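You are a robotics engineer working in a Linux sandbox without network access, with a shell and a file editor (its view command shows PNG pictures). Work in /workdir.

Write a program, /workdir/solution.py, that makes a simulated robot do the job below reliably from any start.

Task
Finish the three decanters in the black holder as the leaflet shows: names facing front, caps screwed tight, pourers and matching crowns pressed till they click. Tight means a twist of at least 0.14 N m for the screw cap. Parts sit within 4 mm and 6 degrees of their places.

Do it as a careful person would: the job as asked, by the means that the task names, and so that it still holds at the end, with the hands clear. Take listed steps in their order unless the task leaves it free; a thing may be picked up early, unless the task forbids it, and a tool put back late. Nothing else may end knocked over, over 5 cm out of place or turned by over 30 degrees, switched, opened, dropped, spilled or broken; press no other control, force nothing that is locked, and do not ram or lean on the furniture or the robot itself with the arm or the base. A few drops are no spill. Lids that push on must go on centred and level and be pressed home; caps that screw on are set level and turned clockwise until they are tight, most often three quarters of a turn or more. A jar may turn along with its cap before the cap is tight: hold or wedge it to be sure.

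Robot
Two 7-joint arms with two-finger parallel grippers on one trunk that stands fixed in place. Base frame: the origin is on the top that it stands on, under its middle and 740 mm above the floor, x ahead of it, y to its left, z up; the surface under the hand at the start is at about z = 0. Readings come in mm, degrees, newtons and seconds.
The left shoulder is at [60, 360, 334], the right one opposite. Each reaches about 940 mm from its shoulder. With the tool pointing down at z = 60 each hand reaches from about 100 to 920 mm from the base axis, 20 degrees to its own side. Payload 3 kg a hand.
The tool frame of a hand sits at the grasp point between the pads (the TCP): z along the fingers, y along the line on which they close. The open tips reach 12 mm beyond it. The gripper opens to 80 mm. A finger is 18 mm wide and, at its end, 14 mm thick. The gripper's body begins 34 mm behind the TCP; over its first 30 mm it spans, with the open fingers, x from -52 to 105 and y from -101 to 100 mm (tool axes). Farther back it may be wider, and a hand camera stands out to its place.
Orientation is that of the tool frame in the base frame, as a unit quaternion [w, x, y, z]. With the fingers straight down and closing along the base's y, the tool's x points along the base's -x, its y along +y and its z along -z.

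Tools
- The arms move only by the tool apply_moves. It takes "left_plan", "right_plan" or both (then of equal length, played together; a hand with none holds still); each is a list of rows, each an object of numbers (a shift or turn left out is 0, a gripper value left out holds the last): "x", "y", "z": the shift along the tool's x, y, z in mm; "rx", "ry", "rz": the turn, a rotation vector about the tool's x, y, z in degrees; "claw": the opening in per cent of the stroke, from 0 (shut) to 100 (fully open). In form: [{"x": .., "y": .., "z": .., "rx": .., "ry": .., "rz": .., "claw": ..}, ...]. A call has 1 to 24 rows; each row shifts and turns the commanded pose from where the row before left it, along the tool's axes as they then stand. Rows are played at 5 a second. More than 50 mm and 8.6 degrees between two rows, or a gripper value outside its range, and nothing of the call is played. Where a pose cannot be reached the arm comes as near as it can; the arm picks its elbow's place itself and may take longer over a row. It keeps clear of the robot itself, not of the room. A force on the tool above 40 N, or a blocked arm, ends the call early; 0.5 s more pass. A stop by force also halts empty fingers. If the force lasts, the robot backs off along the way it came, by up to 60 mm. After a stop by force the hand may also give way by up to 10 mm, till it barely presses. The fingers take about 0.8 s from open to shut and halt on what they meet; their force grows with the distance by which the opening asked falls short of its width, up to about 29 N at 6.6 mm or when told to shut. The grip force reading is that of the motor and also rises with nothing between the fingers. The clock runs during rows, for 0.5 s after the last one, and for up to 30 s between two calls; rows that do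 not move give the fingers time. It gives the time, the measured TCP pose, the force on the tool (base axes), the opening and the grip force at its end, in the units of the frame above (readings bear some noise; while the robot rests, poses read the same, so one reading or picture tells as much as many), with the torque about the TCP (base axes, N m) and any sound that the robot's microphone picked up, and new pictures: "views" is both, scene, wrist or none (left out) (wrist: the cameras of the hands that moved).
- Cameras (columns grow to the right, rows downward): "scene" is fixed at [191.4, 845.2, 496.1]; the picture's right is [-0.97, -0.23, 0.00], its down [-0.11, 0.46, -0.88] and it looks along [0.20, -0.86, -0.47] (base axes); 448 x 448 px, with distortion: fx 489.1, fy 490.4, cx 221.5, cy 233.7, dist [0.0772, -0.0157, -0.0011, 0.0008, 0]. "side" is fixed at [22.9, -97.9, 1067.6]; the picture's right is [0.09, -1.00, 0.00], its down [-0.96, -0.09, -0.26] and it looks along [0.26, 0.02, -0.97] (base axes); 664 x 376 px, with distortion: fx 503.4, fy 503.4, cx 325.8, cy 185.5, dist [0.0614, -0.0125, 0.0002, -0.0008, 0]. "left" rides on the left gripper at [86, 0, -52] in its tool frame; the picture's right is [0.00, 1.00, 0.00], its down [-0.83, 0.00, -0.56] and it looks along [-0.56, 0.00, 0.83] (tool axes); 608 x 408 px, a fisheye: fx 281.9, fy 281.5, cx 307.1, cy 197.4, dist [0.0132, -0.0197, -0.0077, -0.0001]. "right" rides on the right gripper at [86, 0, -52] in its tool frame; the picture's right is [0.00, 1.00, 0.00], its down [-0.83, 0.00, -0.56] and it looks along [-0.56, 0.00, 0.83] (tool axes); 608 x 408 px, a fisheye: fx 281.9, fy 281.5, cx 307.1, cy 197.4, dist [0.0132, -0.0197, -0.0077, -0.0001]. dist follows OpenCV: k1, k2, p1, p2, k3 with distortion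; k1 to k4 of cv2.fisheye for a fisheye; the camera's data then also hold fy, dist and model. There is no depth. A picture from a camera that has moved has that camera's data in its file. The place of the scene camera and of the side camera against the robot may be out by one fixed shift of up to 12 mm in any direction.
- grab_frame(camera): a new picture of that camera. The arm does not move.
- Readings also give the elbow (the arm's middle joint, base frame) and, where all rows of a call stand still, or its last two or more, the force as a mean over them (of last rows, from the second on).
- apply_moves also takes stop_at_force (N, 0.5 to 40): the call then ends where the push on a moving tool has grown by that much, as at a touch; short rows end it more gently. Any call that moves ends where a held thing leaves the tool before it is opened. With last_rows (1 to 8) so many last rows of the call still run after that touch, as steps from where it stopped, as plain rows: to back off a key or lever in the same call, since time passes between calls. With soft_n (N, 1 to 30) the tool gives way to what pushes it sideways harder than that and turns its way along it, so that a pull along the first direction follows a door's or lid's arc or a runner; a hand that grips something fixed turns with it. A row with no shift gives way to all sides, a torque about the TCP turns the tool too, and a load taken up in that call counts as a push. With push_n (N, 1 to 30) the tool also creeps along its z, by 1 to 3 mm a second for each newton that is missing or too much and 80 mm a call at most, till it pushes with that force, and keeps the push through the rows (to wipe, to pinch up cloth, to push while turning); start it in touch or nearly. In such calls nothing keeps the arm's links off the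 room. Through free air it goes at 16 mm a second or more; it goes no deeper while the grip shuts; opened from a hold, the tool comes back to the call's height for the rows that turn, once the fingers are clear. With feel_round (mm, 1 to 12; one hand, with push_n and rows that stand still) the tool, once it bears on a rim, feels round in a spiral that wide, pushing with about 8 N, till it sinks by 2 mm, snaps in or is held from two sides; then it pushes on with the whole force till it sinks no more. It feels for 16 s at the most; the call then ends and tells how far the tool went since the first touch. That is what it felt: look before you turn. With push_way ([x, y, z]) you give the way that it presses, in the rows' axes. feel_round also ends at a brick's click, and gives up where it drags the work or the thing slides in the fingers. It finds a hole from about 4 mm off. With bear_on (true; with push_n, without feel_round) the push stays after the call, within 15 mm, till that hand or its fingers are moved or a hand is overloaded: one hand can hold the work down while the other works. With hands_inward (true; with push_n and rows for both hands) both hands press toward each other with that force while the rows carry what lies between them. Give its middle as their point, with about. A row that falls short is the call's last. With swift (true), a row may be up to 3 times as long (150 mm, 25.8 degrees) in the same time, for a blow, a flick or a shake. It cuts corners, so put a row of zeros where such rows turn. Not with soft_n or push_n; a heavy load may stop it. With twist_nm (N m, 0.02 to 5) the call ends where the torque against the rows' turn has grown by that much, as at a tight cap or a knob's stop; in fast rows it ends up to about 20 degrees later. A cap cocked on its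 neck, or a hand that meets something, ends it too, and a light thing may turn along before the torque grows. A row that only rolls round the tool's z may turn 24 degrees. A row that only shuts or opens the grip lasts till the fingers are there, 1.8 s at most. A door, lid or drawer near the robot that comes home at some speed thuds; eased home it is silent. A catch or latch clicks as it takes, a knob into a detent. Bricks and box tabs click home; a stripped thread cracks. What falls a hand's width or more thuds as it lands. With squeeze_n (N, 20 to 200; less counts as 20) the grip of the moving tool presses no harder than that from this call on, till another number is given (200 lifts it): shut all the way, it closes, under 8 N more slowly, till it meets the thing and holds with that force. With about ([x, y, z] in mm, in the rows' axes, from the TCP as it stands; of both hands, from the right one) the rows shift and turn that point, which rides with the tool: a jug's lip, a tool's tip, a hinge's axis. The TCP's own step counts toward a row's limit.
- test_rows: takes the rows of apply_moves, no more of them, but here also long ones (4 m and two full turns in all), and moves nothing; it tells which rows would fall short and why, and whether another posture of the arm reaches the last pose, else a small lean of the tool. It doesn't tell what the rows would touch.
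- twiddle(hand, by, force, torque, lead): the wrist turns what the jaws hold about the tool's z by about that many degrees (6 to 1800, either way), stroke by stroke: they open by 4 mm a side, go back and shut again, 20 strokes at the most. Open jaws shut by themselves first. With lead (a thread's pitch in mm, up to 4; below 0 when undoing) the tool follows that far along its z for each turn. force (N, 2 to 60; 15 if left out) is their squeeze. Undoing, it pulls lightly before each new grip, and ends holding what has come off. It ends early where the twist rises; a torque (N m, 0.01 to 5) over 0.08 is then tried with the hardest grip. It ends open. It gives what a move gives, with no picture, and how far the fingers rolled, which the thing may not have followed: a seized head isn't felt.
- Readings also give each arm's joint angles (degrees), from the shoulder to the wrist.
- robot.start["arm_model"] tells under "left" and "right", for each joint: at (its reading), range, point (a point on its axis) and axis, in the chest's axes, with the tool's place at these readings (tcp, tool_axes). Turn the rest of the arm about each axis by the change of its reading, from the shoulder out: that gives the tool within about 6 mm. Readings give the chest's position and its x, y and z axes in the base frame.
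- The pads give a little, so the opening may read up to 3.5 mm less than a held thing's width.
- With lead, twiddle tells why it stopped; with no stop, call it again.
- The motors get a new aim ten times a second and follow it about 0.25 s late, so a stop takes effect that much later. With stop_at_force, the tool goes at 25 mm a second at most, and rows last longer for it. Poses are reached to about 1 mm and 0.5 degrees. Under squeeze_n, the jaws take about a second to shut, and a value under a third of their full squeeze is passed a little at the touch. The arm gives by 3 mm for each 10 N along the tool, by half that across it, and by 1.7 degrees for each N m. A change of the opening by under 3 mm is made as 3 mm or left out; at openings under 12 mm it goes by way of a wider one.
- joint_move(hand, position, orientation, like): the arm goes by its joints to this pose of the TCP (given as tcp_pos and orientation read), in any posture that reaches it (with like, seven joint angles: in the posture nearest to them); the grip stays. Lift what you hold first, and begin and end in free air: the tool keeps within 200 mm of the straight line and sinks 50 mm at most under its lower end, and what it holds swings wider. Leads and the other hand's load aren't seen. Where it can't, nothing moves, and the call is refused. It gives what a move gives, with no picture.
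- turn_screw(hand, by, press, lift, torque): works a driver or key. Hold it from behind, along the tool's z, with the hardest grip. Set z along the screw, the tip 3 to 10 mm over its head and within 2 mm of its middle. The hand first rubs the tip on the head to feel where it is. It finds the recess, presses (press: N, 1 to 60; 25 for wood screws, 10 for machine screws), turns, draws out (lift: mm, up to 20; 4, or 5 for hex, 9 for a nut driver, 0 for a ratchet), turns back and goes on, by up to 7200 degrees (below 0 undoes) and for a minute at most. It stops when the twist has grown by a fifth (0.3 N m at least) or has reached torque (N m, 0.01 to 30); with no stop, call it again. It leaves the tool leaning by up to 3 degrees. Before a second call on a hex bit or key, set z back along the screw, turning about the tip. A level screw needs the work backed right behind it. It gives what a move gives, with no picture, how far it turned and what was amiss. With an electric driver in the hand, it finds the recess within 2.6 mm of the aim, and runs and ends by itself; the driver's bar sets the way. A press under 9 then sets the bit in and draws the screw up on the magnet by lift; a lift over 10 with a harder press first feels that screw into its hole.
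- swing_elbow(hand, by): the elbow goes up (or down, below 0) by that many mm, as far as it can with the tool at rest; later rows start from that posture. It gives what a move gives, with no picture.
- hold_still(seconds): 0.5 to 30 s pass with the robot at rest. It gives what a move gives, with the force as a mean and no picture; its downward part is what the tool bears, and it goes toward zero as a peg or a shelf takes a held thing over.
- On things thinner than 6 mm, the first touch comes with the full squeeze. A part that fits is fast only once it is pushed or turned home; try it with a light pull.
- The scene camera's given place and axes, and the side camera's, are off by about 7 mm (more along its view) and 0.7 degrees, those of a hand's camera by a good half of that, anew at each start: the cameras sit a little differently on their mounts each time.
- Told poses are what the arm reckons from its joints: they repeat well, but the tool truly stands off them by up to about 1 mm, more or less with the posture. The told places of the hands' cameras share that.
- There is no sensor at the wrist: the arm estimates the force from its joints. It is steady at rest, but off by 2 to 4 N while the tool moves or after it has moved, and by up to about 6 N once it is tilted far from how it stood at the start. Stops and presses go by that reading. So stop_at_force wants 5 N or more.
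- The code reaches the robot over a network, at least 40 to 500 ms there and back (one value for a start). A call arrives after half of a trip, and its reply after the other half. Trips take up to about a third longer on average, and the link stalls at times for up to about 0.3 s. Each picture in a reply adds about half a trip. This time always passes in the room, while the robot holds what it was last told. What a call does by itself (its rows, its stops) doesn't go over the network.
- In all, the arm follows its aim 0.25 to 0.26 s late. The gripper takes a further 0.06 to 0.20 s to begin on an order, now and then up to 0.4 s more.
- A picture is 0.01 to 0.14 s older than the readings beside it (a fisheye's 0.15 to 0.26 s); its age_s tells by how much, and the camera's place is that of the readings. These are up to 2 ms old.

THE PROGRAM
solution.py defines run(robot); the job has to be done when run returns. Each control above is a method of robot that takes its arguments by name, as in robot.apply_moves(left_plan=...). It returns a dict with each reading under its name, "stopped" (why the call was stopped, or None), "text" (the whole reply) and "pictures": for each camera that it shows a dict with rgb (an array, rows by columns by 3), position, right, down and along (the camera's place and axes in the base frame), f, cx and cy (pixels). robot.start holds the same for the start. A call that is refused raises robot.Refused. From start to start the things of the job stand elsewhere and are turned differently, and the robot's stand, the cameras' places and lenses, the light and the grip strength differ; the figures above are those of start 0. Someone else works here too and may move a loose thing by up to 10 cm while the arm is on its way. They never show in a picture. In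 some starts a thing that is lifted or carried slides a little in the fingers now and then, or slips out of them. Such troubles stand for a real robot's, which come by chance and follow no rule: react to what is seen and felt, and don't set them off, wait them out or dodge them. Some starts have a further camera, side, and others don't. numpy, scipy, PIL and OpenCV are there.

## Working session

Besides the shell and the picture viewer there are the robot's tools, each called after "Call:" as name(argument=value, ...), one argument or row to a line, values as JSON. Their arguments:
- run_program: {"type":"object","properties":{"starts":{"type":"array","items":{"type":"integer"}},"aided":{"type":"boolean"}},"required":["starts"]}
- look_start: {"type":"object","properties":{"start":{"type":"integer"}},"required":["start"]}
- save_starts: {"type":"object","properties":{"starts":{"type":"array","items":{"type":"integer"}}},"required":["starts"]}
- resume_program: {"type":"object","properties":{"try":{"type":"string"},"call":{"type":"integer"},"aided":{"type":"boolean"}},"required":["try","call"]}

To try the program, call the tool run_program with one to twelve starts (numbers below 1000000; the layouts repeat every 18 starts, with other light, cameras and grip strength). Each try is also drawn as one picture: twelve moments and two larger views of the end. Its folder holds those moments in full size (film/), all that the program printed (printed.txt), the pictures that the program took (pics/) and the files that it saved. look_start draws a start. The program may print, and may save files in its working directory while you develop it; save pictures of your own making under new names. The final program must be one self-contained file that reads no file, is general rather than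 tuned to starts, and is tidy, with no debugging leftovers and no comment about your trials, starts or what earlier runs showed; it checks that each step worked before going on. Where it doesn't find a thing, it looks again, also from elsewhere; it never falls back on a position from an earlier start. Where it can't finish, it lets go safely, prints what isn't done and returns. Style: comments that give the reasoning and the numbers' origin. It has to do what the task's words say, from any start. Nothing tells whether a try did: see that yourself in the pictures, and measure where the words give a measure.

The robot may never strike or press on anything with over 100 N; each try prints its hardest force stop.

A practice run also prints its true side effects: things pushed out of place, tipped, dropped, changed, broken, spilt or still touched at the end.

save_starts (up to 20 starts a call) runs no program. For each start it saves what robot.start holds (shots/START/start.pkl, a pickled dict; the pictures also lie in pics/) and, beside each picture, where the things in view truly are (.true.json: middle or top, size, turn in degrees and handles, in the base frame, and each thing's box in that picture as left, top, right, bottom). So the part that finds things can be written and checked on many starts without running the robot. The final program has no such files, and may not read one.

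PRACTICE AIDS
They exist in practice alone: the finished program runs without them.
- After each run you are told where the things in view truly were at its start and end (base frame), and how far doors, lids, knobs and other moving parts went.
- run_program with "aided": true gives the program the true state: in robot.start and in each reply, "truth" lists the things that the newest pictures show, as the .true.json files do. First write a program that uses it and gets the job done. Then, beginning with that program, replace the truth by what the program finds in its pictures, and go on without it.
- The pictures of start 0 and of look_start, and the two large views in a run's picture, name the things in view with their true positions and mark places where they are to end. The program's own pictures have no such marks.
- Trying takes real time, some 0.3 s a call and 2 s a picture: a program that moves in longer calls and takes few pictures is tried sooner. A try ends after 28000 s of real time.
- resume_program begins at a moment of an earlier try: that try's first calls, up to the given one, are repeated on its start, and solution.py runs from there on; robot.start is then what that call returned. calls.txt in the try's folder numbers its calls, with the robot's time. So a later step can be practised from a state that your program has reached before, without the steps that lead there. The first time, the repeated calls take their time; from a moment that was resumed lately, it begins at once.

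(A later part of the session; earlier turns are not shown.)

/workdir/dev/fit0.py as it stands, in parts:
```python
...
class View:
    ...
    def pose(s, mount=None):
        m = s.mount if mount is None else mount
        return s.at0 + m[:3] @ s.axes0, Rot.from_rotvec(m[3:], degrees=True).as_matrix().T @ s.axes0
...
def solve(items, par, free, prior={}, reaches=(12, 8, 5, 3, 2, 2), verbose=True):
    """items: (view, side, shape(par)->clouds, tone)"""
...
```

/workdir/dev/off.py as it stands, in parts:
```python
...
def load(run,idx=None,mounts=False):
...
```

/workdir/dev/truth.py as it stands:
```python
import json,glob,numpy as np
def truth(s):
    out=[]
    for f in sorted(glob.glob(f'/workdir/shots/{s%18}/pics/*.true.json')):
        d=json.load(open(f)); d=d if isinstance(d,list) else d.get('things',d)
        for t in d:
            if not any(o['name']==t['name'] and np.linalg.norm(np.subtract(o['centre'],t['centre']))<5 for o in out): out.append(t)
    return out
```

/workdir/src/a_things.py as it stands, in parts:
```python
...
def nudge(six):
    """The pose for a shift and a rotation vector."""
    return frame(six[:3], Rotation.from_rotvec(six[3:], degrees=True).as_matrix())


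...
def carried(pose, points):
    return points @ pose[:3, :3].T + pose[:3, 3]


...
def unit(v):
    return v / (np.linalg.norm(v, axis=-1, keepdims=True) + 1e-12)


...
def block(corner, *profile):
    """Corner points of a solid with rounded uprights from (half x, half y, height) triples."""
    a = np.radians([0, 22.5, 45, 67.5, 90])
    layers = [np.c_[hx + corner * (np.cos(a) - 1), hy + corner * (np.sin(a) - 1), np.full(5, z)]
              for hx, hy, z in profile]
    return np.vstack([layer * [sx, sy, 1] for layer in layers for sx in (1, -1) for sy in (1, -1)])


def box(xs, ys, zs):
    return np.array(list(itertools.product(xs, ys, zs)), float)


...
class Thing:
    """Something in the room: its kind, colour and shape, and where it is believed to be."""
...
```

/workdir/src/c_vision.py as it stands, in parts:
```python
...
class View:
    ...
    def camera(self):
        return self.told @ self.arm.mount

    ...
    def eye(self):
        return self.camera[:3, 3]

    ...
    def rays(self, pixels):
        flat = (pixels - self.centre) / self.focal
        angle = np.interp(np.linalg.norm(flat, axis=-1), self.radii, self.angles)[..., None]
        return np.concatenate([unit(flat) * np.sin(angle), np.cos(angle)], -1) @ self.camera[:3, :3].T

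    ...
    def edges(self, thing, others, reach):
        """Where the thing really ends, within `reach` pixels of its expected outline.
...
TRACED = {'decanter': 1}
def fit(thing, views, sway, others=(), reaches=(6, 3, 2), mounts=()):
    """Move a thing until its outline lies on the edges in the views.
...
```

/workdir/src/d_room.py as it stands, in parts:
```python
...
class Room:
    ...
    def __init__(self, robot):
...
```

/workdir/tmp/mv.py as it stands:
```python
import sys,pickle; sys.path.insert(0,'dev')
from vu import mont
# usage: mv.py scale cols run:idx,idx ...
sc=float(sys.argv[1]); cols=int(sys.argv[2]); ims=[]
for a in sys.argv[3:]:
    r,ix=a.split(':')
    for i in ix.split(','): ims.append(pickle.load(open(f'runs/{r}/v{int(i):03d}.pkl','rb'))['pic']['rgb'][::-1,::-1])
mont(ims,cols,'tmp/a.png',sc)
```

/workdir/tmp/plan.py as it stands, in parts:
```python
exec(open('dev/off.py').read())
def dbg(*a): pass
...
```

```bash
cd /workdir && grep -v '^   \.' runs/016_start0/log.txt | cut -c1-220
```

```text
found red decanter 0.92 | at [371.6, 329.1, 68.0] yaw 139.4 true [372.0, 328.0, 68.0] yaw -131.0 tilt 0
found green decanter 0.80 | at [404.8, 116.9, 68.0] yaw 167.2 true [405.0, 116.0, 68.0] yaw -102.0 tilt 0
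found blue decanter 0.71 | at [175.7, 244.3, 68.0] yaw 78.6 true [176.0, 243.0, 68.0] yaw -12.0 tilt 0
found blue crown 0.94 | at [429.0, -473.2, 23.5] true [430.0, -475.0, 24.0] yaw -102.0 tilt 0
found green crown 0.93 | at [468.9, -254.2, 23.5] true [470.0, -256.0, 24.0] yaw -91.0 tilt 0
found red crown 0.93 | at [521.1, -316.8, 23.5] true [522.0, -319.0, 24.0] yaw 18.0 tilt 0
found collar 1.00 | at [373.3, 415.9, 6.0] true [374.0, 415.0, 6.0] yaw 127.0 tilt 0
found collar 1.00 | at [359.8, -101.1, 6.0] true [360.0, -102.0, 6.0] yaw -38.0 tilt 0
found collar 1.00 | at [390.3, 22.4, 6.0] true [391.0, 21.0, 6.0] yaw 74.0 tilt 0
found cap 1.00 | at [368.7, -261.2, 17.5] true [369.0, -262.0, 18.0] yaw -91.0 tilt 0
found cap 0.69 | at [369.0, 413.5, 17.5] true [369.0, -262.0, 18.0] yaw -91.0 tilt 0
found cap 0.63 | at [387.0, 20.2, 17.5] true [369.0, -262.0, 18.0] yaw -91.0 tilt 0
pick green decanter left yaw 55 lean 0 (0.0, 26, 50, [35, 3, 1, 152, 0, 25, 90]) | at [404.8, 116.9, 68.0] yaw 167.2 true [405.0, 116.0, 68.0] yaw -102.0 tilt 0
struck out cap 0.43 | at [387.0, 20.2, 17.5] true [369.0, -262.0, 18.0] yaw -91.0 tilt 0
found cap 0.73 | at [390.2, 23.1, 17.5] true [369.0, -262.0, 18.0] yaw -91.0 tilt 0
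SETBACK green decanter: something has been moved near the green decanter
pick green decanter left yaw 55 lean 0 (0.0, 26, 50, [35, 3, 1, 152, 0, 25, 90]) | at [404.8, 116.9, 68.0] yaw 167.2 true [405.0, 116.0, 68.0] yaw -102.0 tilt 0
refit by [0.4 0.1] | at [405.2, 117.1, 68.0] yaw 166.3 true [405.0, 116.0, 68.0] yaw -102.0 tilt 0
came down: off [-0.19 -0.06 -0.4 ]
hold n 99 [  0.67   0.65 124.04] change [0.56 0.53 0.34] [-0.   0.2 -0.2] like 0.8816793893129771 | at [294.9, -150.1, 122.3] yaw 0.6 true [295.0, -149.0, 123.0] yaw 91.0 tilt 0
came down: off [0.03 0.17 0.06]
touched at 7.8 home 8 heard  | at [294.9, -150.2, 75.8] yaw -0.0 true [295.0, -150.0, 76.0] yaw 91.0 tilt 0
mounted green decanter like 0.9333333333333333 | at [295.1, -149.6, 76.0] yaw 0.2 true [295.0, -150.0, 76.0] yaw 91.0 tilt 0
pick blue decanter right yaw 145 lean 15 (1.79, 40, 40, [59, 28, 19, 117, 11, 32, -78]) | at [175.7, 244.3, 68.0] yaw 78.6 true [176.0, 243.0, 68.0] yaw -12.0 tilt 0
refit by [-2. -0.] | at [173.8, 244.3, 68.0] yaw 76.2 true [176.0, 243.0, 68.0] yaw -12.0 tilt 0
came down: off [-0.05 -0.08 -0.92]
hold n 81 [ 33.99  -0.4  121.12] change [ 1.51 -0.34  0.41] [-0.1 -0.1  0.1] like 0.9215686274509803 | at [294.5, -37.1, 122.1] yaw 179.9 true [295.0, -36.0, 123.0] yaw 91.0 tilt 0
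came down: off [-0.21  0.93  0.21]
touched at 24.2 home 8 heard  | at [295.3, -38.7, 92.2] yaw 179.8 true [296.0, -39.0, 93.0] yaw 91.0 tilt 1
SETBACK blue decanter: the blue decanter stopped 16 mm short of its place
hold n 97 [ 33.07  -0.4  121.61] change [-0.92 -0.01  0.49] [-0.1 -0.1  0.1] like 0.8881578947368421 | at [294.4, -39.2, 122.8] yaw 179.7 true [295.0, -38.0, 124.0] yaw 91.0 tilt 1
came down: off [-0.14 -0.44 -0.12]
touched at 7.8 home 8 heard  | at [294.4, -39.5, 75.8] yaw -179.8 true [295.0, -39.0, 77.0] yaw 91.0 tilt 1
mounted blue decanter like 0.9507042253521125 | at [294.1, -39.6, 76.0] yaw -0.4 true [295.0, -40.0, 76.0] yaw 91.0 tilt 0
pick red decanter right yaw 245 lean 0 (0.0, 40, 50, [66, 52, 0, 70, 0, 58, -179]) | at [371.6, 329.1, 68.0] yaw 139.4 true [372.0, 328.0, 68.0] yaw -131.0 tilt 0
refit by [-0.9 -0.3] | at [370.7, 328.8, 68.0] yaw 138.9 true [372.0, 328.0, 68.0] yaw -131.0 tilt 0
came down: off [ 0.94 -0.1   1.  ]
hold n 99 [ -2.7    0.55 125.29] change [-2.01  0.26  0.39] [ 0.1  0.3 -1.4] like 0.9395161290322581 | at [294.2, 75.4, 123.0] yaw 1.5 true [295.0, 73.0, 123.0] yaw 90.0 tilt 0
came down: off [ 0.92 -0.25 -0.08]
touched at 7.8 home 8 heard  | at [294.7, 72.9, 75.8] yaw 0.2 true [296.0, 70.0, 76.0] yaw 89.0 tilt 0
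mounted red decanter like 0.9679487179487181 | at [294.7, 72.1, 76.0] yaw -0.5 true [295.0, 70.0, 76.0] yaw 90.0 tilt 0
pick collar left yaw 10 lean -15 (2.2, 14, 50, [-10, 17, 0, 158, 0, 20, 0]) | at [373.3, 415.9, 6.0] true [374.0, 415.0, 6.0] yaw 127.0 tilt 0
refit by [ 0.7 -0. ] | at [374.0, 415.9, 6.0] true [374.0, 415.0, 6.0] yaw 127.0 tilt 0
came down: off [-0.2  -0.28  0.68]
hold n 76 [-3.55  0.04 15.33] change [ 0.99 -0.   -0.64] [-0.  -0.1  0. ] like 0.9625 | at [295.5, -148.7, 174.9] true [295.0, -149.0, 174.0] yaw 7.0 tilt 0
seat n 91 moved [-0.06  1.07] | at [295.1, -148.6, 76.0] yaw 0.6 true [295.0, -150.0, 76.0] yaw 91.0 tilt 0
came down: off [-0.39 -0.48  0.07]
touched at 114.7 home 114 heard  | at [295.1, -149.4, 120.7] true [295.0, -150.0, 120.0] yaw 7.0 tilt 0
mounted collar like 1.0 | at [295.1, -148.6, 120.0] true [295.0, -150.0, 120.0] yaw 7.0 tilt 0
pick collar left yaw 5 lean 0 (2.56, 9, 27, [46, 27, 0, 140, 0, 13, 51]) | at [390.3, 22.4, 6.0] true [391.0, 21.0, 6.0] yaw 74.0 tilt 0
struck out cap 0.48 | at [390.2, 23.1, 17.5] true [369.0, -262.0, 18.0] yaw -91.0 tilt 0
found cap 0.84 | at [377.2, 21.2, 17.5] true [369.0, -262.0, 18.0] yaw -91.0 tilt 0
SETBACK blue collar: something has been moved near the collar
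pick collar left yaw 5 lean 0 (2.56, 9, 27, [46, 27, 0, 140, 0, 13, 51]) | at [390.3, 22.4, 6.0] true [391.0, 21.0, 6.0] yaw 74.0 tilt 0
refit by [0. 0.] | at [390.3, 22.4, 6.0] true [391.0, 21.0, 6.0] yaw 74.0 tilt 0
came down: off [ 0.06 -0.06  0.4 ]
hold n 69 [ 0.28 -0.   13.6 ] change [ 0.27  0.   -0.8 ] [ 0.  -0.1 -0. ] like 1.0 | at [294.5, -39.8, 174.7] true [294.0, -40.0, 174.0] yaw -46.0 tilt 0
seat n 91 moved [ 1.  -0.1] | at [295.1, -39.7, 76.0] yaw 0.1 true [295.0, -40.0, 76.0] yaw 91.0 tilt 0
came down: off [0.8  0.8  0.61]
touched at 114.7 home 114 heard  | at [296.0, -39.4, 120.7] true [296.0, -40.0, 120.0] yaw -46.0 tilt 0
mounted collar like 0.9545454545454545 | at [295.1, -39.7, 120.0] true [296.0, -40.0, 120.0] yaw -46.0 tilt 0
pick collar left yaw 355 lean -15 (3.51, 7, 49, [42, 37, 13, 117, 6, 37, 43]) | at [359.8, -101.1, 6.0] true [360.0, -102.0, 6.0] yaw -38.0 tilt 0
refit by [ 0.9 -0.2] | at [360.7, -101.3, 6.0] true [360.0, -102.0, 6.0] yaw -38.0 tilt 0
came down: off [-0.22 -0.18  0.78]
hold n 73 [-3.35  0.04 15.27] change [ 0.98 -0.   -0.76] [-0.  -0.1  0. ] like 0.8536585365853657 | at [295.0, 73.2, 174.8] true [295.0, 73.0, 174.0] yaw -128.0 tilt 0
seat n 105 moved [ 1.09 -0.95] | at [295.8, 71.2, 76.0] yaw -0.5 true [295.0, 70.0, 76.0] yaw 90.0 tilt 0
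came down: off [-0.84  0.16  0.09]
touched at 114.5 home 114 heard  | at [295.2, 70.9, 120.5] true [295.0, 71.0, 120.0] yaw -128.0 tilt 0
mounted collar like 0.9130434782608695 | at [295.8, 71.2, 120.0] true [295.0, 71.0, 120.0] yaw -128.0 tilt 0
pick pourer left yaw 110 lean -10 (0.43, 40, 50, [68, 64, 0, 65, 0, 41, -182]) | at [350.5, -376.7, 15.5] true [245.0, -370.0, 15.0] yaw -90.0 tilt 0
refit by [-1.   1.2] | at [349.5, -375.5, 15.5] true [245.0, -370.0, 15.0] yaw -90.0 tilt 0
SETBACK green pourer: the hand met something on its way down
pick pourer left yaw 110 lean -10 (0.4, 40, 50, [68, 64, 0, 66, 0, 40, -182]) | at [349.5, -375.5, 15.5] true [245.0, -370.0, 15.0] yaw -90.0 tilt 0
refit by [-0.2  0.5] | at [349.2, -375.0, 15.5] true [245.0, -370.0, 15.0] yaw -90.0 tilt 0
SETBACK green pourer: the hand met something on its way down
pick pourer left yaw 110 lean -10 (0.4, 40, 50, [68, 63, 0, 66, 0, 40, -182]) | at [349.2, -375.0, 15.5] true [245.0, -370.0, 15.0] yaw -90.0 tilt 0
refit by [-0.6  1.4] | at [348.6, -373.6, 15.5] true [245.0, -370.0, 15.0] yaw -90.0 tilt 0
SETBACK green pourer: the hand met something on its way down
pick pourer left yaw 110 lean -10 (0.38, 40, 50, [68, 63, 0, 67, 0, 40, -182]) | at [348.6, -373.6, 15.5] true [245.0, -370.0, 15.0] yaw -90.0 tilt 0
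refit by [-0.2  1.3] | at [348.5, -372.3, 15.5] true [245.0, -370.0, 15.0] yaw -90.0 tilt 0
SETBACK green pourer: the hand met something on its way down
pick pourer left yaw 110 lean -10 (0.37, 40, 50, [68, 63, 0, 68, 0, 40, -182]) | at [348.5, -372.3, 15.5] true [245.0, -370.0, 15.0] yaw -90.0 tilt 0
refit by [-0.6  3.7] | at [347.9, -368.6, 15.5] true [245.0, -370.0, 15.0] yaw -90.0 tilt 0
came down: off [ 0.1  -0.8   0.52]
SETBACK green pourer: the fingers closed on 31.8 mm, which is not the pourer
pick pourer left yaw 110 lean -10 (0.35, 38, 50, [68, 62, 0, 69, 0, 39, -182]) | at [347.9, -368.6, 15.5] true [245.0, -370.0, 15.0] yaw -90.0 tilt 0
refit by [0.4 0.9] | at [348.3, -367.7, 15.5] true [245.0, -370.0, 15.0] yaw -90.0 tilt 0
came down: off [ 0.48 -0.32 -0.08]
SETBACK green pourer: the fingers closed on 31.8 mm, which is not the pourer
```

```bash
cd /workdir && cat > tmp/sh.py <<'E'
exec(open('dev/off.py').read())
from scipy.optimize import least_squares
def dbg(*a): pass
def shapefit(make,p0,jobs,iters=4,names=None,prior=2.0):
    """jobs: list of (thing, views, others, sway, arms); alternates pose fits and shape steps (numerical)"""
    p=np.array(p0,float)
    for it in range(iters):
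        A=[];b=[];W=[]
        for th,views,others,sway,arms in jobs:
            th.__init__(th.kind,th.colour,th.pose,make(p))
            fit(th,views,sway,others,(4,3,2) if it==0 else (2,2),mounts=arms)
            rows=[]
            for v in views:
                pts,px,n,w=v.edges(th,others,2)
                if len(pts)<3: continue
                def dist(pp,pose,cam=None):
                    t=Thing(th.kind,th.colour,pose,make(pp)); d=[]
                    for piece in t.pieces[:TRACED.get(th.kind)]:
                        # signed distance of the edge rays from the piece's hull, in normalised image units
                        c=v.camera if cam is None else cam
                        ahead=unit(th.middle-v.eye); r=unit(np.cross(ahead,[.31,.57,.76])); ax=np.array([r,np.cross(ahead,r),ahead])
                        L=(carried(pose,piece)-c[:3,3])@ax.T; f=L[:,:2]/L[:,2:]
                        R=(v.rays(px)@v.camera[:3,:3])@c[:3,:3].T@ax.T; q=R[:,:2]/R[:,2:]
                        from scipy.spatial import ConvexHull
                        eq=ConvexHull(f).equations; d.append((q@eq[:,:2].T+eq[:,2]).max(1)*v.focal[0]*R[:,2]**1.5)
                    return np.min(d,0)
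                d0=dist(p,th.pose)
                Jp=np.stack([(dist(p+.05*e,th.pose)-d0)/.05 for e in np.eye(len(p))],1)
                Jx=np.stack([(dist(p,th.pose@nudge(.02*e))-d0)/.02*s for e,s in zip(np.eye(6),sway)],1)
                Jm=np.zeros((len(d0),12))
                if arms:
                    k=6*(v.arm.side=='right'); Jm[:,k:k+6]=np.stack([(dist(p,th.pose,v.camera@nudge(.02*e))-d0)/.02*s for e,s in zip(np.eye(6),[6,6,6,1,1,1])],1)
                rows.append((d0,Jp,np.c_[Jx,Jm,np.full(len(d0),.15)],w/(1+(d0/.5)**2)))
            if not rows: continue
            d0,Jp,Jn,w=[np.concatenate(x) for x in zip(*rows)]
            N=np.linalg.inv(Jn.T*w@Jn+np.eye(Jn.shape[1])); C=Jp.T*w@Jn
            A.append(Jp.T*w@Jp-C@N@C.T); b.append(Jp.T@(w*d0)-C@N@(Jn.T@(w*d0))); W.append(np.median(np.abs(d0)))
        H=sum(A)+np.eye(len(p))/prior**2
        p=p-np.linalg.solve(H,sum(b)); print(it,p.round(2),'med',np.mean(W).round(3))
    print('  sd',(np.sqrt(np.diag(np.linalg.inv(H)))*.4).round(2)); return p
E
cat > tmp/s1.py <<'E'
exec(open('tmp/sh.py').read())
cal=pickle.load(open('tmp/cal.pkl','rb'))
def make(p):
    hx,hy,h,c,e,bx,by,top=p
    return [block(c,(hx-e,hy-e,0),(hx-.3*e,hy-.3*e,.3*e),(hx,hy,e),(hx,hy,h-e),(hx-.3*e,hy-.3*e,h-.3*e),(hx-e,hy-e,h))]+[box((-bx,bx),(y-by,y+by),(8,top)) for y in (-110,0,110)]
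jobs=[]
for s in (1,2,3,5,6,7):
    arms,V=load(f'014_start{s}'); arms['left'].mount,arms['right'].mount,hp,kp,lp=cal[s]
    jobs.append((Thing('holder','black',hp),V,[],(10,10,0.5,0,0,3),[arms['left'],arms['right']]))
shapefit(make,[42,184,8,4,2,38,40,31],jobs)
E
python3 tmp/s1.py; python3 tmp/mv.py 1.5 2 016_start4:8,12,16,17
```

```text
0 [ 42.   184.77   7.57   3.7    2.22  37.93  40.01  29.71] med 0.264
1 [ 42.02 185.03   7.34   3.52   2.28  37.94  40.04  29.18] med 0.184
2 [ 42.02 185.12   7.22   3.46   2.29  37.96  40.03  28.95] med 0.174
3 [ 42.03 185.15   7.13   3.44   2.27  37.97  40.03  28.83] med 0.173
  sd [0.03 0.05 0.15 0.12 0.14 0.03 0.04 0.11]
```

View /workdir/tmp/a.png

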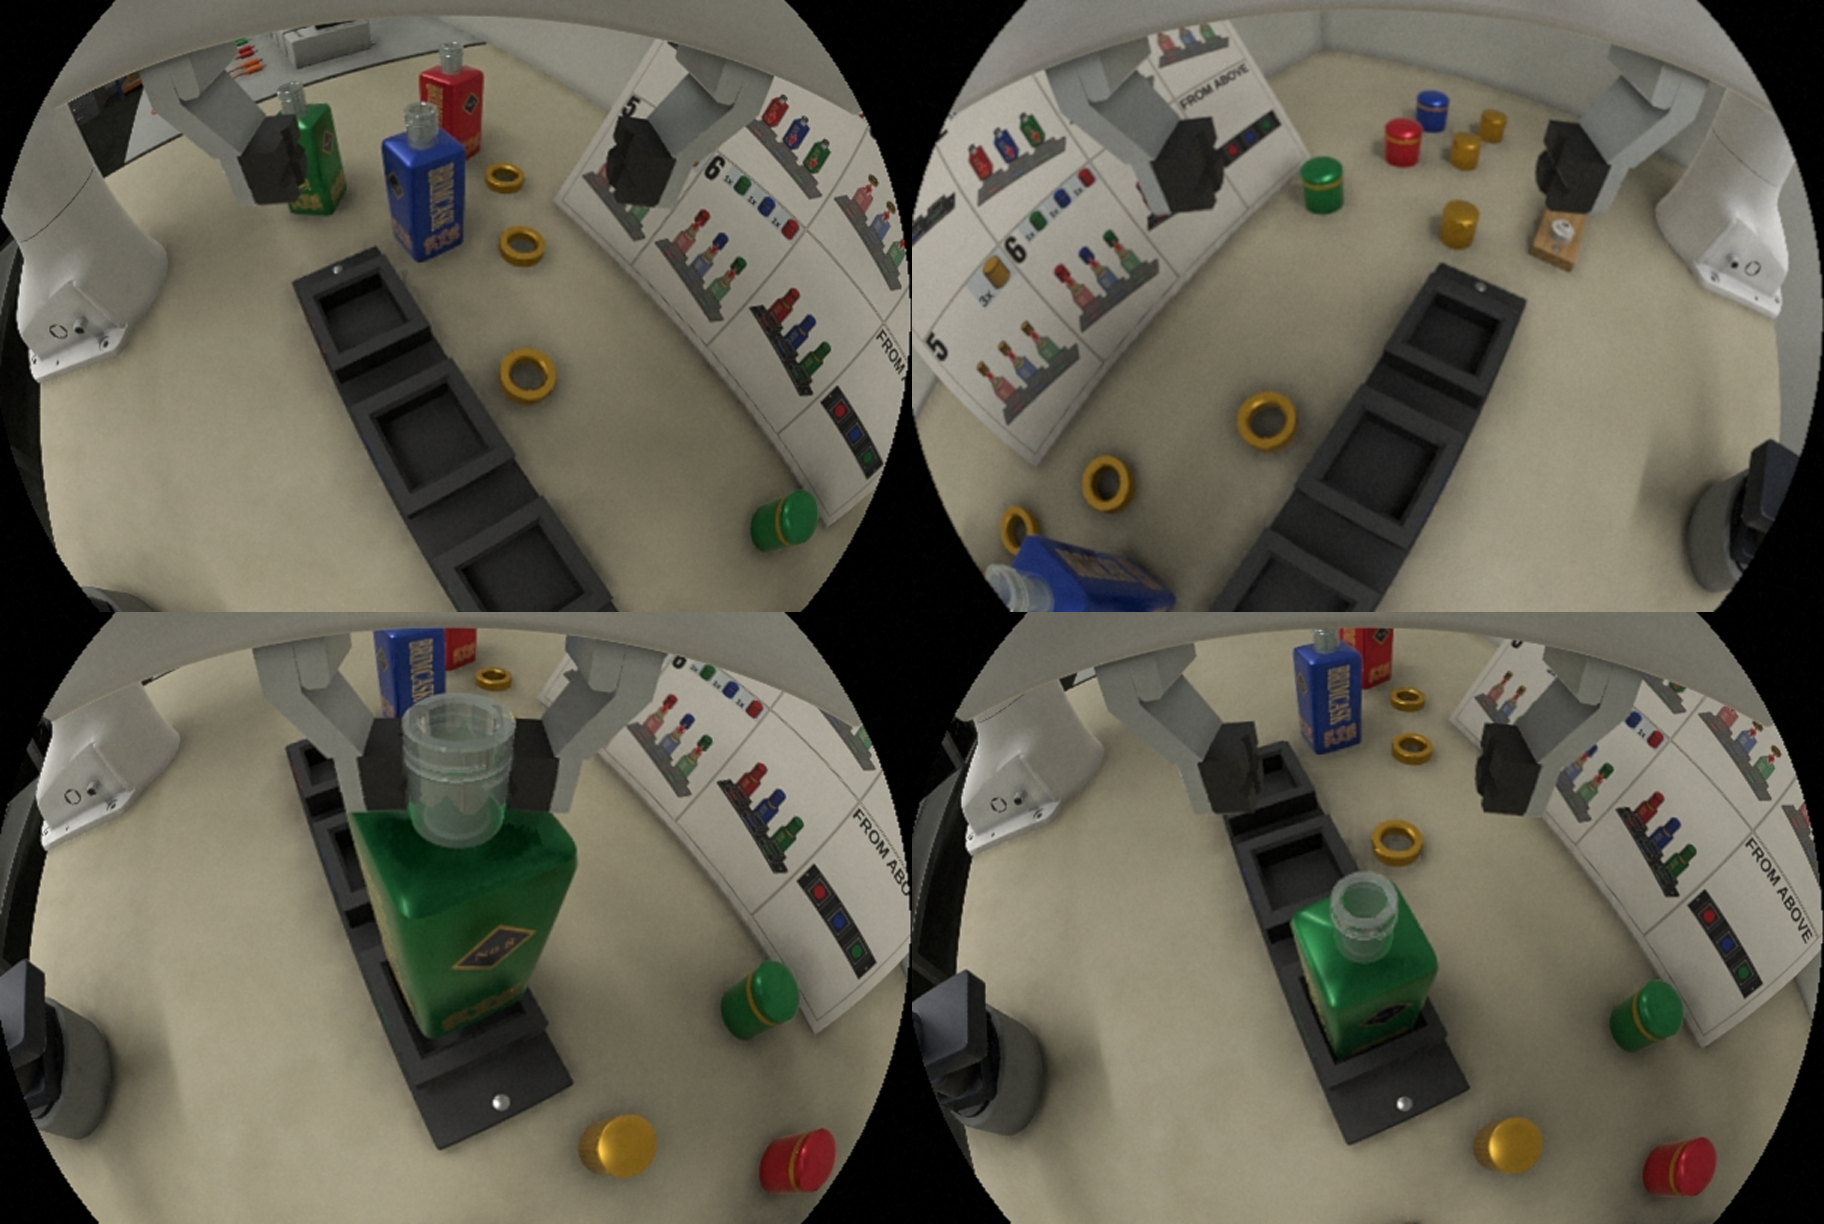

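```bash
cd /workdir; ls; wc -l src/*; cat src/a_things.py; cat src/b_arm.py
```

```text
build.py
dev
pics
runs
shots
solution.py
src
start0
tmp
  184 src/a_things.py
  219 src/b_arm.py
  295 src/c_vision.py
  222 src/d_room.py
  308 src/e_job.py
   41 src/z_debug.py
 1269 total
"""Finish three decanters in their holder, as the leaflet shows.

The leaflet's order is kept: decanters, collars, pourers, screw caps, crowns.
Everything is found with the two hand cameras, which are first calibrated on the
holder. Each part is measured again just before it is gripped, and once more in
the fingers, together with its seat, just before it goes on. Heights, clicks, the
twist and a last look tell whether a step has worked.

Lengths are in mm, angles in degrees, forces in N. A pose is a 4 x 4 matrix in the
base frame; a thing's pose sits in the middle of its foot, with z along its axis.
"""
import heapq
import itertools
from collections import namedtuple
from functools import lru_cache

import cv2
import numpy as np
from scipy import ndimage
from scipy.sparse.csgraph import dijkstra
from scipy.spatial.transform import Rotation

X, Y, Z = np.eye(3)
CROSS = np.cross(np.eye(3), np.eye(3)[:, None])   # CROSS @ a @ b is the cross product of a and b


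class Setback(Exception):
    """A step has not worked; the text says why."""


# ------------------------------------------------------------------ geometry

def spin(axis, degrees):
    """Rotation matrix about a unit axis, or a stack of them for an array of angles."""
    k = CROSS @ axis
    t = np.radians(degrees)[..., None, None]
    return np.eye(3) + np.sin(t) * k + (1 - np.cos(t)) * (k @ k)


def frame(at=(0, 0, 0), turn=np.eye(3)):
    pose = np.eye(4)
    pose[:3, :3], pose[:3, 3] = turn, at
    return pose


def nudge(six):
    """The pose for a shift and a rotation vector."""
    return frame(six[:3], Rotation.from_rotvec(six[3:], degrees=True).as_matrix())


def turn_vector(turn):
    return Rotation.from_matrix(turn).as_rotvec(degrees=True)


def inverse(pose):
    return frame(-pose[:3, 3] @ pose[:3, :3], pose[:3, :3].T)


def carried(pose, points):
    return points @ pose[:3, :3].T + pose[:3, 3]


def raised(pose, by):
    return frame(by * Z) @ pose


def apart(a, b):
    """Distance between two poses, seen from above."""
    return float(np.linalg.norm(a[:2, 3] - b[:2, 3]))


def tilt(pose):
    return float(np.degrees(np.arccos(np.clip(pose[2, 2], -1, 1))))


def unit(v):
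    return v / (np.linalg.norm(v, axis=-1, keepdims=True) + 1e-12)


def tool_turn(yaw, lean=0):
    """Fingers down, the camera looking towards yaw; a lean swings the fingers that way too."""
    return spin(Z, yaw) @ spin(Y, -lean) @ np.diag([-1.0, 1.0, -1.0])


def lathe(*profile, sides=40):
    """Corner points of a round solid from (radius, height) pairs."""
    a = np.arange(sides) * 2 * np.pi / sides
    return np.vstack([np.c_[r * np.cos(a), r * np.sin(a), np.full(sides, z)] for r, z in profile])


def block(corner, *profile):
    """Corner points of a solid with rounded uprights from (half x, half y, height) triples."""
    a = np.radians([0, 22.5, 45, 67.5, 90])
    layers = [np.c_[hx + corner * (np.cos(a) - 1), hy + corner * (np.sin(a) - 1), np.full(5, z)]
              for hx, hy, z in profile]
    return np.vstack([layer * [sx, sy, 1] for layer in layers for sx in (1, -1) for sy in (1, -1)])


def box(xs, ys, zs):
    return np.array(list(itertools.product(xs, ys, zs)), float)


def skin(xs, ys, zs, step):
    """Points all over the faces of a box."""
    spans = np.array([xs, ys, zs], float)
    grid = box(*(np.linspace(a, b, int(np.ceil(abs(b - a) / step)) + 1) for a, b in spans))
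    return grid[(grid[:, :, None] == spans).any((1, 2))]


# -------------------------------------------------------------------- things

# For clearances and lines of sight a convex piece is wrapped in planes with these normals.
FACETS = unit(np.vstack([lathe((1, 0), sides=16), lathe((1, 1), (1, -1), sides=8), Z, -Z]))

POCKET_PITCH = 112   # between the holder's three pockets
RACK_PITCH = 55      # between the pourers in their rack

# Each thing as convex pieces, measured from its outline in pictures taken all round it.
SHAPES = {
    'decanter': [np.vstack([block(5, (24.5, 24.5, 0), (26, 26, 2), (26, 26, 102), (25, 25, 104.5),
                                  (23, 23, 106)), lathe((13, 110))]),
                 lathe((12.5, 106), (12.5, 136))],
    'collar': [lathe((20.5, 0), (21, 0.5), (21, 11), (20, 12))],
    'pourer': [lathe((12, 12), (12, 21)), lathe((6.5, 21), (6.5, 27)), lathe((8.5, 0), (8.5, 12))],
    'cap': [lathe((16.5, 0), (16.5, 32), (15.8, 33.5), (14.5, 34.2), (7, 35))],
    'crown': [lathe((20.5, 0), (21, 0.5), (21, 42), (20.1, 44.1), (18, 45), (10, 46.5), (1, 47))],
    'holder': [block(4, (40, 182, 0), (41.4, 183.4, 0.6), (42, 184, 2), (42, 184, 6),
                     (41.4, 183.4, 7.4), (40, 182, 8))]
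              + [box((-38, 38), (y - 38, y + 38), (8, 31)) for y in (-POCKET_PITCH, 0, POCKET_PITCH)],
    'rack': [block(1, (22, 85.5, 0), (22, 85.5, 14))],
    'leaflet': [box((0, 4), (-210, 210), (0, 327)) @ spin(Y, 36).T],
}


class Thing:
    """Something in the room: its kind, colour and shape, and where it is believed to be."""

    def __init__(self, kind, colour=None, pose=np.eye(4), pieces=None):
        self.kind, self.colour, self.pose = kind, colour, pose
        self.named = 0.0   # for a decanter: how sure it is that the name is on its x faces
        self.pieces = SHAPES[kind] if pieces is None else pieces
        self.planes = np.array([(piece @ FACETS.T).max(0) for piece in self.pieces])
        corners = np.vstack(self.pieces)
        self.heart = (corners.min(0) + corners.max(0)) / 2
        self.size = np.linalg.norm(corners - self.heart, axis=1).max()

    def __str__(self):
        return f'{self.colour} {self.kind}' if self.kind in ('decanter', 'crown') else self.kind

    @property
    def middle(self):
        return carried(self.pose, self.heart)

    def distance(self, point):
        """How far a point is from each piece, at the least."""
        return (FACETS @ ((point - self.pose[:3, 3]) @ self.pose[:3, :3]) - self.planes).max(1)

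    def crossed(self, eye, points, margin):
        """Where the lines from the eye (0) to the points (1) enter each piece; inf if they don't."""
        back = inverse(self.pose)
        eye = carried(back, eye)
        slope = (carried(back, points) - eye) @ FACETS.T + 1e-9
        hits = (self.planes + margin - eye @ FACETS.T)[:, None] / slope
        enter = np.where(slope < 0, hits, 0).max(2)
        leave = np.where(slope > 0, hits, np.inf).min(2)
        return np.where(enter < leave, enter, np.inf)


def fixture(xs, ys, zs, pose=np.eye(4)):
    return Thing('fixture', pose=pose, pieces=[box(xs, ys, zs)])


def clearance(points, radii, things, enough=40.0):
    """The smallest gap between some balls and some things, counted up to `enough`."""
    centre = points.mean(0)
    span = (np.linalg.norm(points - centre, axis=1) + radii).max()
    for thing in things:
        near = thing.planes[thing.distance(centre) < span + enough]
        if len(near):
            heights = FACETS @ thing.pose[:3, :3].T @ (points - thing.pose[:3, 3]).T
            enough = min(enough, *(((heights - planes[:, None]).max(0) - radii).min() for planes in near))
    return enough


# ---------------------------------------------------------------------- arms

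# The hand in tool axes. The outer sizes are the data sheet's; pictures of the hand show that
# only a narrow spine (camera in front, a small block behind) stands out from the flat body.
HAND_BOXES = [((-27, 27), (-103, 103), (-112, -34)),
              ((-53, 108), (-18, 18), (-95, -42)),
              ((-55, 55), (-90, 90), (-148, -108))]
HAND_SKIN = np.vstack([skin(*b, step=16) for b in HAND_BOXES])
TIP = 12   # the finger tips reach this far beyond the TCP


def finger_boxes(opening):
    """Slim tips and thicker roots."""
    return [((-half, half), (side * opening / 2, side * (opening / 2 + thick)), zs)
            for side in (1, -1) for half, thick, zs in ((9.5, 15, (-8, TIP)), (11, 27, (-34, -8)))]


def finger_skin(opening):
    return np.vstack([skin(*b, step=7) for b in finger_boxes(opening)])


def angle_about(axis, u, v):
    """The turn about the axis that takes u towards v."""
    return np.degrees(np.arctan2((v @ (CROSS @ axis) * u).sum(-1), (u * v).sum(-1) - (u @ axis) * (v @ axis)))


def two_turns(a, b, u, v, sign):
    """The angles about the square axes b, then a, that take u to v; sign picks one of two."""
    along_a, along_b = v @ a, u @ b
    across = sign * np.sqrt((v * v).sum(-1) - along_a ** 2 - along_b ** 2)
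    between = along_a[..., None] * a + along_b[..., None] * b + across[..., None] * (CROSS @ a @ b)
    return angle_about(a, between, v), angle_about(b, u, between)


class Chain:
    """One arm's kinematics, from the model that the robot gives."""

    def __init__(self, start, side):
        model = start['arm_model'][side]
        chest = frame(start['chest position'], np.array(start['chest axes']).T)
        self.zero, self.range = np.array(model['at']), np.array(model['range'])
        self.points = carried(chest, np.array(model['point']))
        self.axes = unit(np.array(model['axis']) @ chest[:3, :3].T)
        self.tool = chest @ frame(model['tcp'], np.array(model['tool_axes']).T)

    def forward(self, joints):
        """The tool's pose, and a point and the direction of each joint's axis."""
        moved, points, axes = np.eye(4), [], []
        for point, axis, angle in zip(self.points, self.axes, joints - self.zero):
            points.append(carried(moved, point))
            axes.append(moved[:3, :3] @ axis)
            turn = spin(axis, angle)
            moved = moved @ frame(point - turn @ point, turn)
        return moved @ self.tool, points, axes

    def links(self, joints):
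        """Balls (middles, radii) that cover the arm from the shoulder to the wrist."""
        tool, p, a = self.forward(joints)
        forearm = a[4] * ((p[3] - p[4]) @ a[4])
        balls = [(p[0] + (p[2] - p[0]) * s, 68) for s in (0.35, 0.65, 0.95)]
        balls += [(p[4] + forearm * s, 60) for s in (0.85, 0.65)]
        balls += [(carried(tool, -back * Z), 52) for back in (165, 210, 250)]
        for side in (1, -1):
            balls += [(p[0] + side * 55 * a[1], 72), (p[3] + side * 50 * a[3], 65), (p[4] + side * 62 * a[5], 60),
                      (p[4] + forearm * 0.2 + side * 55 * a[5], 55),
                      (p[4] + forearm * 0.45 + side * 30 * a[5], 55)]
        return np.array([b[0] for b in balls]), np.array([b[1] for b in balls], float)

    def postures(self, pose, last):
        """All joint settings that reach a pose, for some settings of the last joint.

        With the last joint given, the wrist's place fixes the elbow's bend; the two wrist
        joints and the three shoulder joints then follow, each group in two ways.
        """
        axes, (shoulder, elbow, wrist) = self.axes, self.points[[0, 3, 4]]
        last = last - self.zero[6]
        moved = pose @ inverse(self.tool)
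        turn = moved[:3, :3] @ spin(axes[6], -last)
        reach = carried(moved, self.points[6]) + turn @ (wrist - self.points[6]) - shoulder
        upper, lower = shoulder - elbow, wrist - elbow
        found = []
        with np.errstate(invalid='ignore'):
            bend = np.arccos((upper @ upper + lower @ lower - (reach ** 2).sum(1))
                             / (2 * np.linalg.norm(upper) * np.linalg.norm(lower)))
            d4 = angle_about(axes[3], lower, upper) % 360 - np.degrees(bend)
            unbend = spin(axes[3], -d4)
            for wrist_way in (1, -1):
                d5, d6 = two_turns(axes[4], axes[5], -np.einsum('nij,ni->nj', turn, reach),
                                   unbend @ upper - lower, wrist_way)
                rest = turn @ spin(axes[5], -d6) @ spin(axes[4], -d5) @ unbend
                for shoulder_way in (1, -1):
                    d1, d2 = two_turns(axes[0], axes[1], np.broadcast_to(axes[2], reach.shape),
                                       rest @ axes[2], shoulder_way)
                    d3 = angle_about(axes[2], axes[3],
                                     spin(axes[1], -d2) @ spin(axes[0], -d1) @ rest @ axes[3])
                    found.append(np.c_[d1, d2, d3, d4, d5, d6, last])
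        centre = self.range.mean(1)
        found = (np.vstack(found) + self.zero - centre + 180) % 360 - 180 + centre
        return found[self.play(found).min(1) > 3]

    def play(self, joints):
        """How far each joint is from the nearer end of its range."""
        return np.minimum(joints - self.range[:, 0], self.range[:, 1] - joints)

    def strain(self, joints):
        """Low for an upright elbow, an untwisted wrist and joints well inside their ranges.

        From such a posture straight moves leave the elbow where it is; near a joint's end, or
        at full stretch, the robot swings the elbow sideways to get on.
        """
        joints = np.atleast_2d(joints)
        cramped = (np.clip(1 - self.play(joints) / 22, 0, 1) ** 2).sum(1)
        stretched = np.clip(1 - joints[:, 3] / 70, 0, 1) ** 2
        return 6 * cramped + 20 * stretched + (joints[:, 2] / 70) ** 2 + (joints[:, 4] / 50) ** 2

    def easiest(self, pose, near=None):
        """The least strained posture for a pose, close to another if one is given; or None."""
        last = np.arange(*self.range[6], 3.0)
        for _ in range(2):   # coarse, then fine: with the upper arm upright, a little changes much
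            found = self.postures(pose, last)
            if not len(found):
                return None
            cost = self.strain(found) + (0 if near is None else (((found - near) / 40) ** 2).sum(1))
            best = found[np.argmin(cost)]
            last = best[6] + np.linspace(-3, 3, 41)
        return best


class Arm:
    """One arm: its latest readings and the ways it moves."""

    def __init__(self, robot, side):
        self.robot, self.side = robot, side
        self.chain = Chain(robot.start, side)
        self.outward = np.sign(self.chain.points[0, 1])
        self.mount = np.eye(4)   # the camera's true pose within its told one
        self.heard = ''
        self.held = None         # the part in the fingers
        self.hold = None         # and its pose in tool axes
        self.note(robot.start)
        self.aim = self.pose     # the commanded pose, on which rows build

        # The arm's foot and column stay where they are.
        shoulder = self.chain.points[0]
        self.base = Thing('base', pose=frame(shoulder * [1, 1, 0]), pieces=[
            box((-150, 22), (-96, 96), (0, 22)), box((-155, 0), (-80, 80), (0, 110)),
            lathe((75, 0), (68, 150), (66, 380), sides=16)])
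        # While the other arm works, this one rests high up.
        tool = frame(shoulder + [380, 0, 450], tool_turn(0, 40))
        self.rest = self.chain.easiest(tool)
        balls = [middle + 1.02 * radius * FACETS for middle, radius in zip(*self.chain.links(self.rest))]
        self.resting = Thing('arm', pieces=balls + [carried(tool, box(*b)) for b in HAND_BOXES + finger_boxes(80)])

    def note(self, reply):
        w, x, y, z = reply[f'{self.side}_orientation']
        self.pose = frame(reply[f'{self.side}_tcp_pos'], Rotation.from_quat([x, y, z, w]).as_matrix())
        self.joints = np.array(reply[f'{self.side}_joint angles'], float)
        self.force = np.array(reply[f'{self.side}_contact_force'], float)
        self.width = reply[f'{self.side}_gripper_width']
        self.stopped = reply.get('stopped')
        self.heard += f' {reply.get("heard") or ""}'
        if self.held:
            self.held.pose = self.pose @ self.hold

    def call(self, control, **arguments):
        try:
            reply = getattr(self.robot, control)(**arguments)
        except self.robot.Refused as refusal:
            raise Setback(f'{control} was refused: {refusal}') from None
        self.note(reply)
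        trace_call(self, control, arguments, reply)  #DBG
        return reply

    def play(self, rows, **options):
        return self.call('apply_moves', **{f'{self.side}_plan': rows}, **options)

    def rows_to(self, goal, step):
        """Equal rows along the straight line from the commanded pose (8.6 degrees is the limit)."""
        shift = goal[:3, 3] - self.aim[:3, 3]
        turn = turn_vector(self.aim[:3, :3].T @ goal[:3, :3])
        count = int(np.ceil(max(np.linalg.norm(shift) / step, np.linalg.norm(turn) / 8, 1)))
        axes, rows = self.aim[:3, :3], []
        for _ in range(count):
            row = np.r_[shift @ axes, turn] / count
            rows.append(dict(zip(('x', 'y', 'z', 'rx', 'ry', 'rz'), row.tolist())))
            axes = axes @ Rotation.from_rotvec(row[3:], degrees=True).as_matrix()
        return rows

    def glide(self, goal, step=40, **options):
        """Move straight to a pose. False if a touch or anything else ended the move early."""
        rows = self.rows_to(goal, step)
        for first in range(0, len(rows), 24):
            reply = self.play(rows[first:first + 24], **options)
            if self.stopped or any('out of reach' in key for key in reply):
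                self.aim = self.pose
                return False
        self.aim = goal
        return True

    def swing(self, joints):
        """Go by the joints to a posture."""
        goal = self.chain.forward(joints)[0]
        x, y, z, w = Rotation.from_matrix(goal[:3, :3]).as_quat().tolist()
        self.call('joint_move', hand=self.side, position=goal[:3, 3].tolist(),
                  orientation=[w, x, y, z], like=joints.tolist())
        self.aim = self.pose if self.stopped else goal
        return not self.stopped

    def jaws(self, opening):
        self.play([{'claw': opening / 0.8}])   # the stroke is 80 mm

    def look(self):
        """A picture from the hand's camera, after a rest longer than the picture's age."""
        self.call('hold_still', seconds=0.5)
        reply = self.robot.grab_frame(camera=self.side)
        trace_view(self, reply)  #DBG
        return View(reply['pictures'][self.side], self)
```

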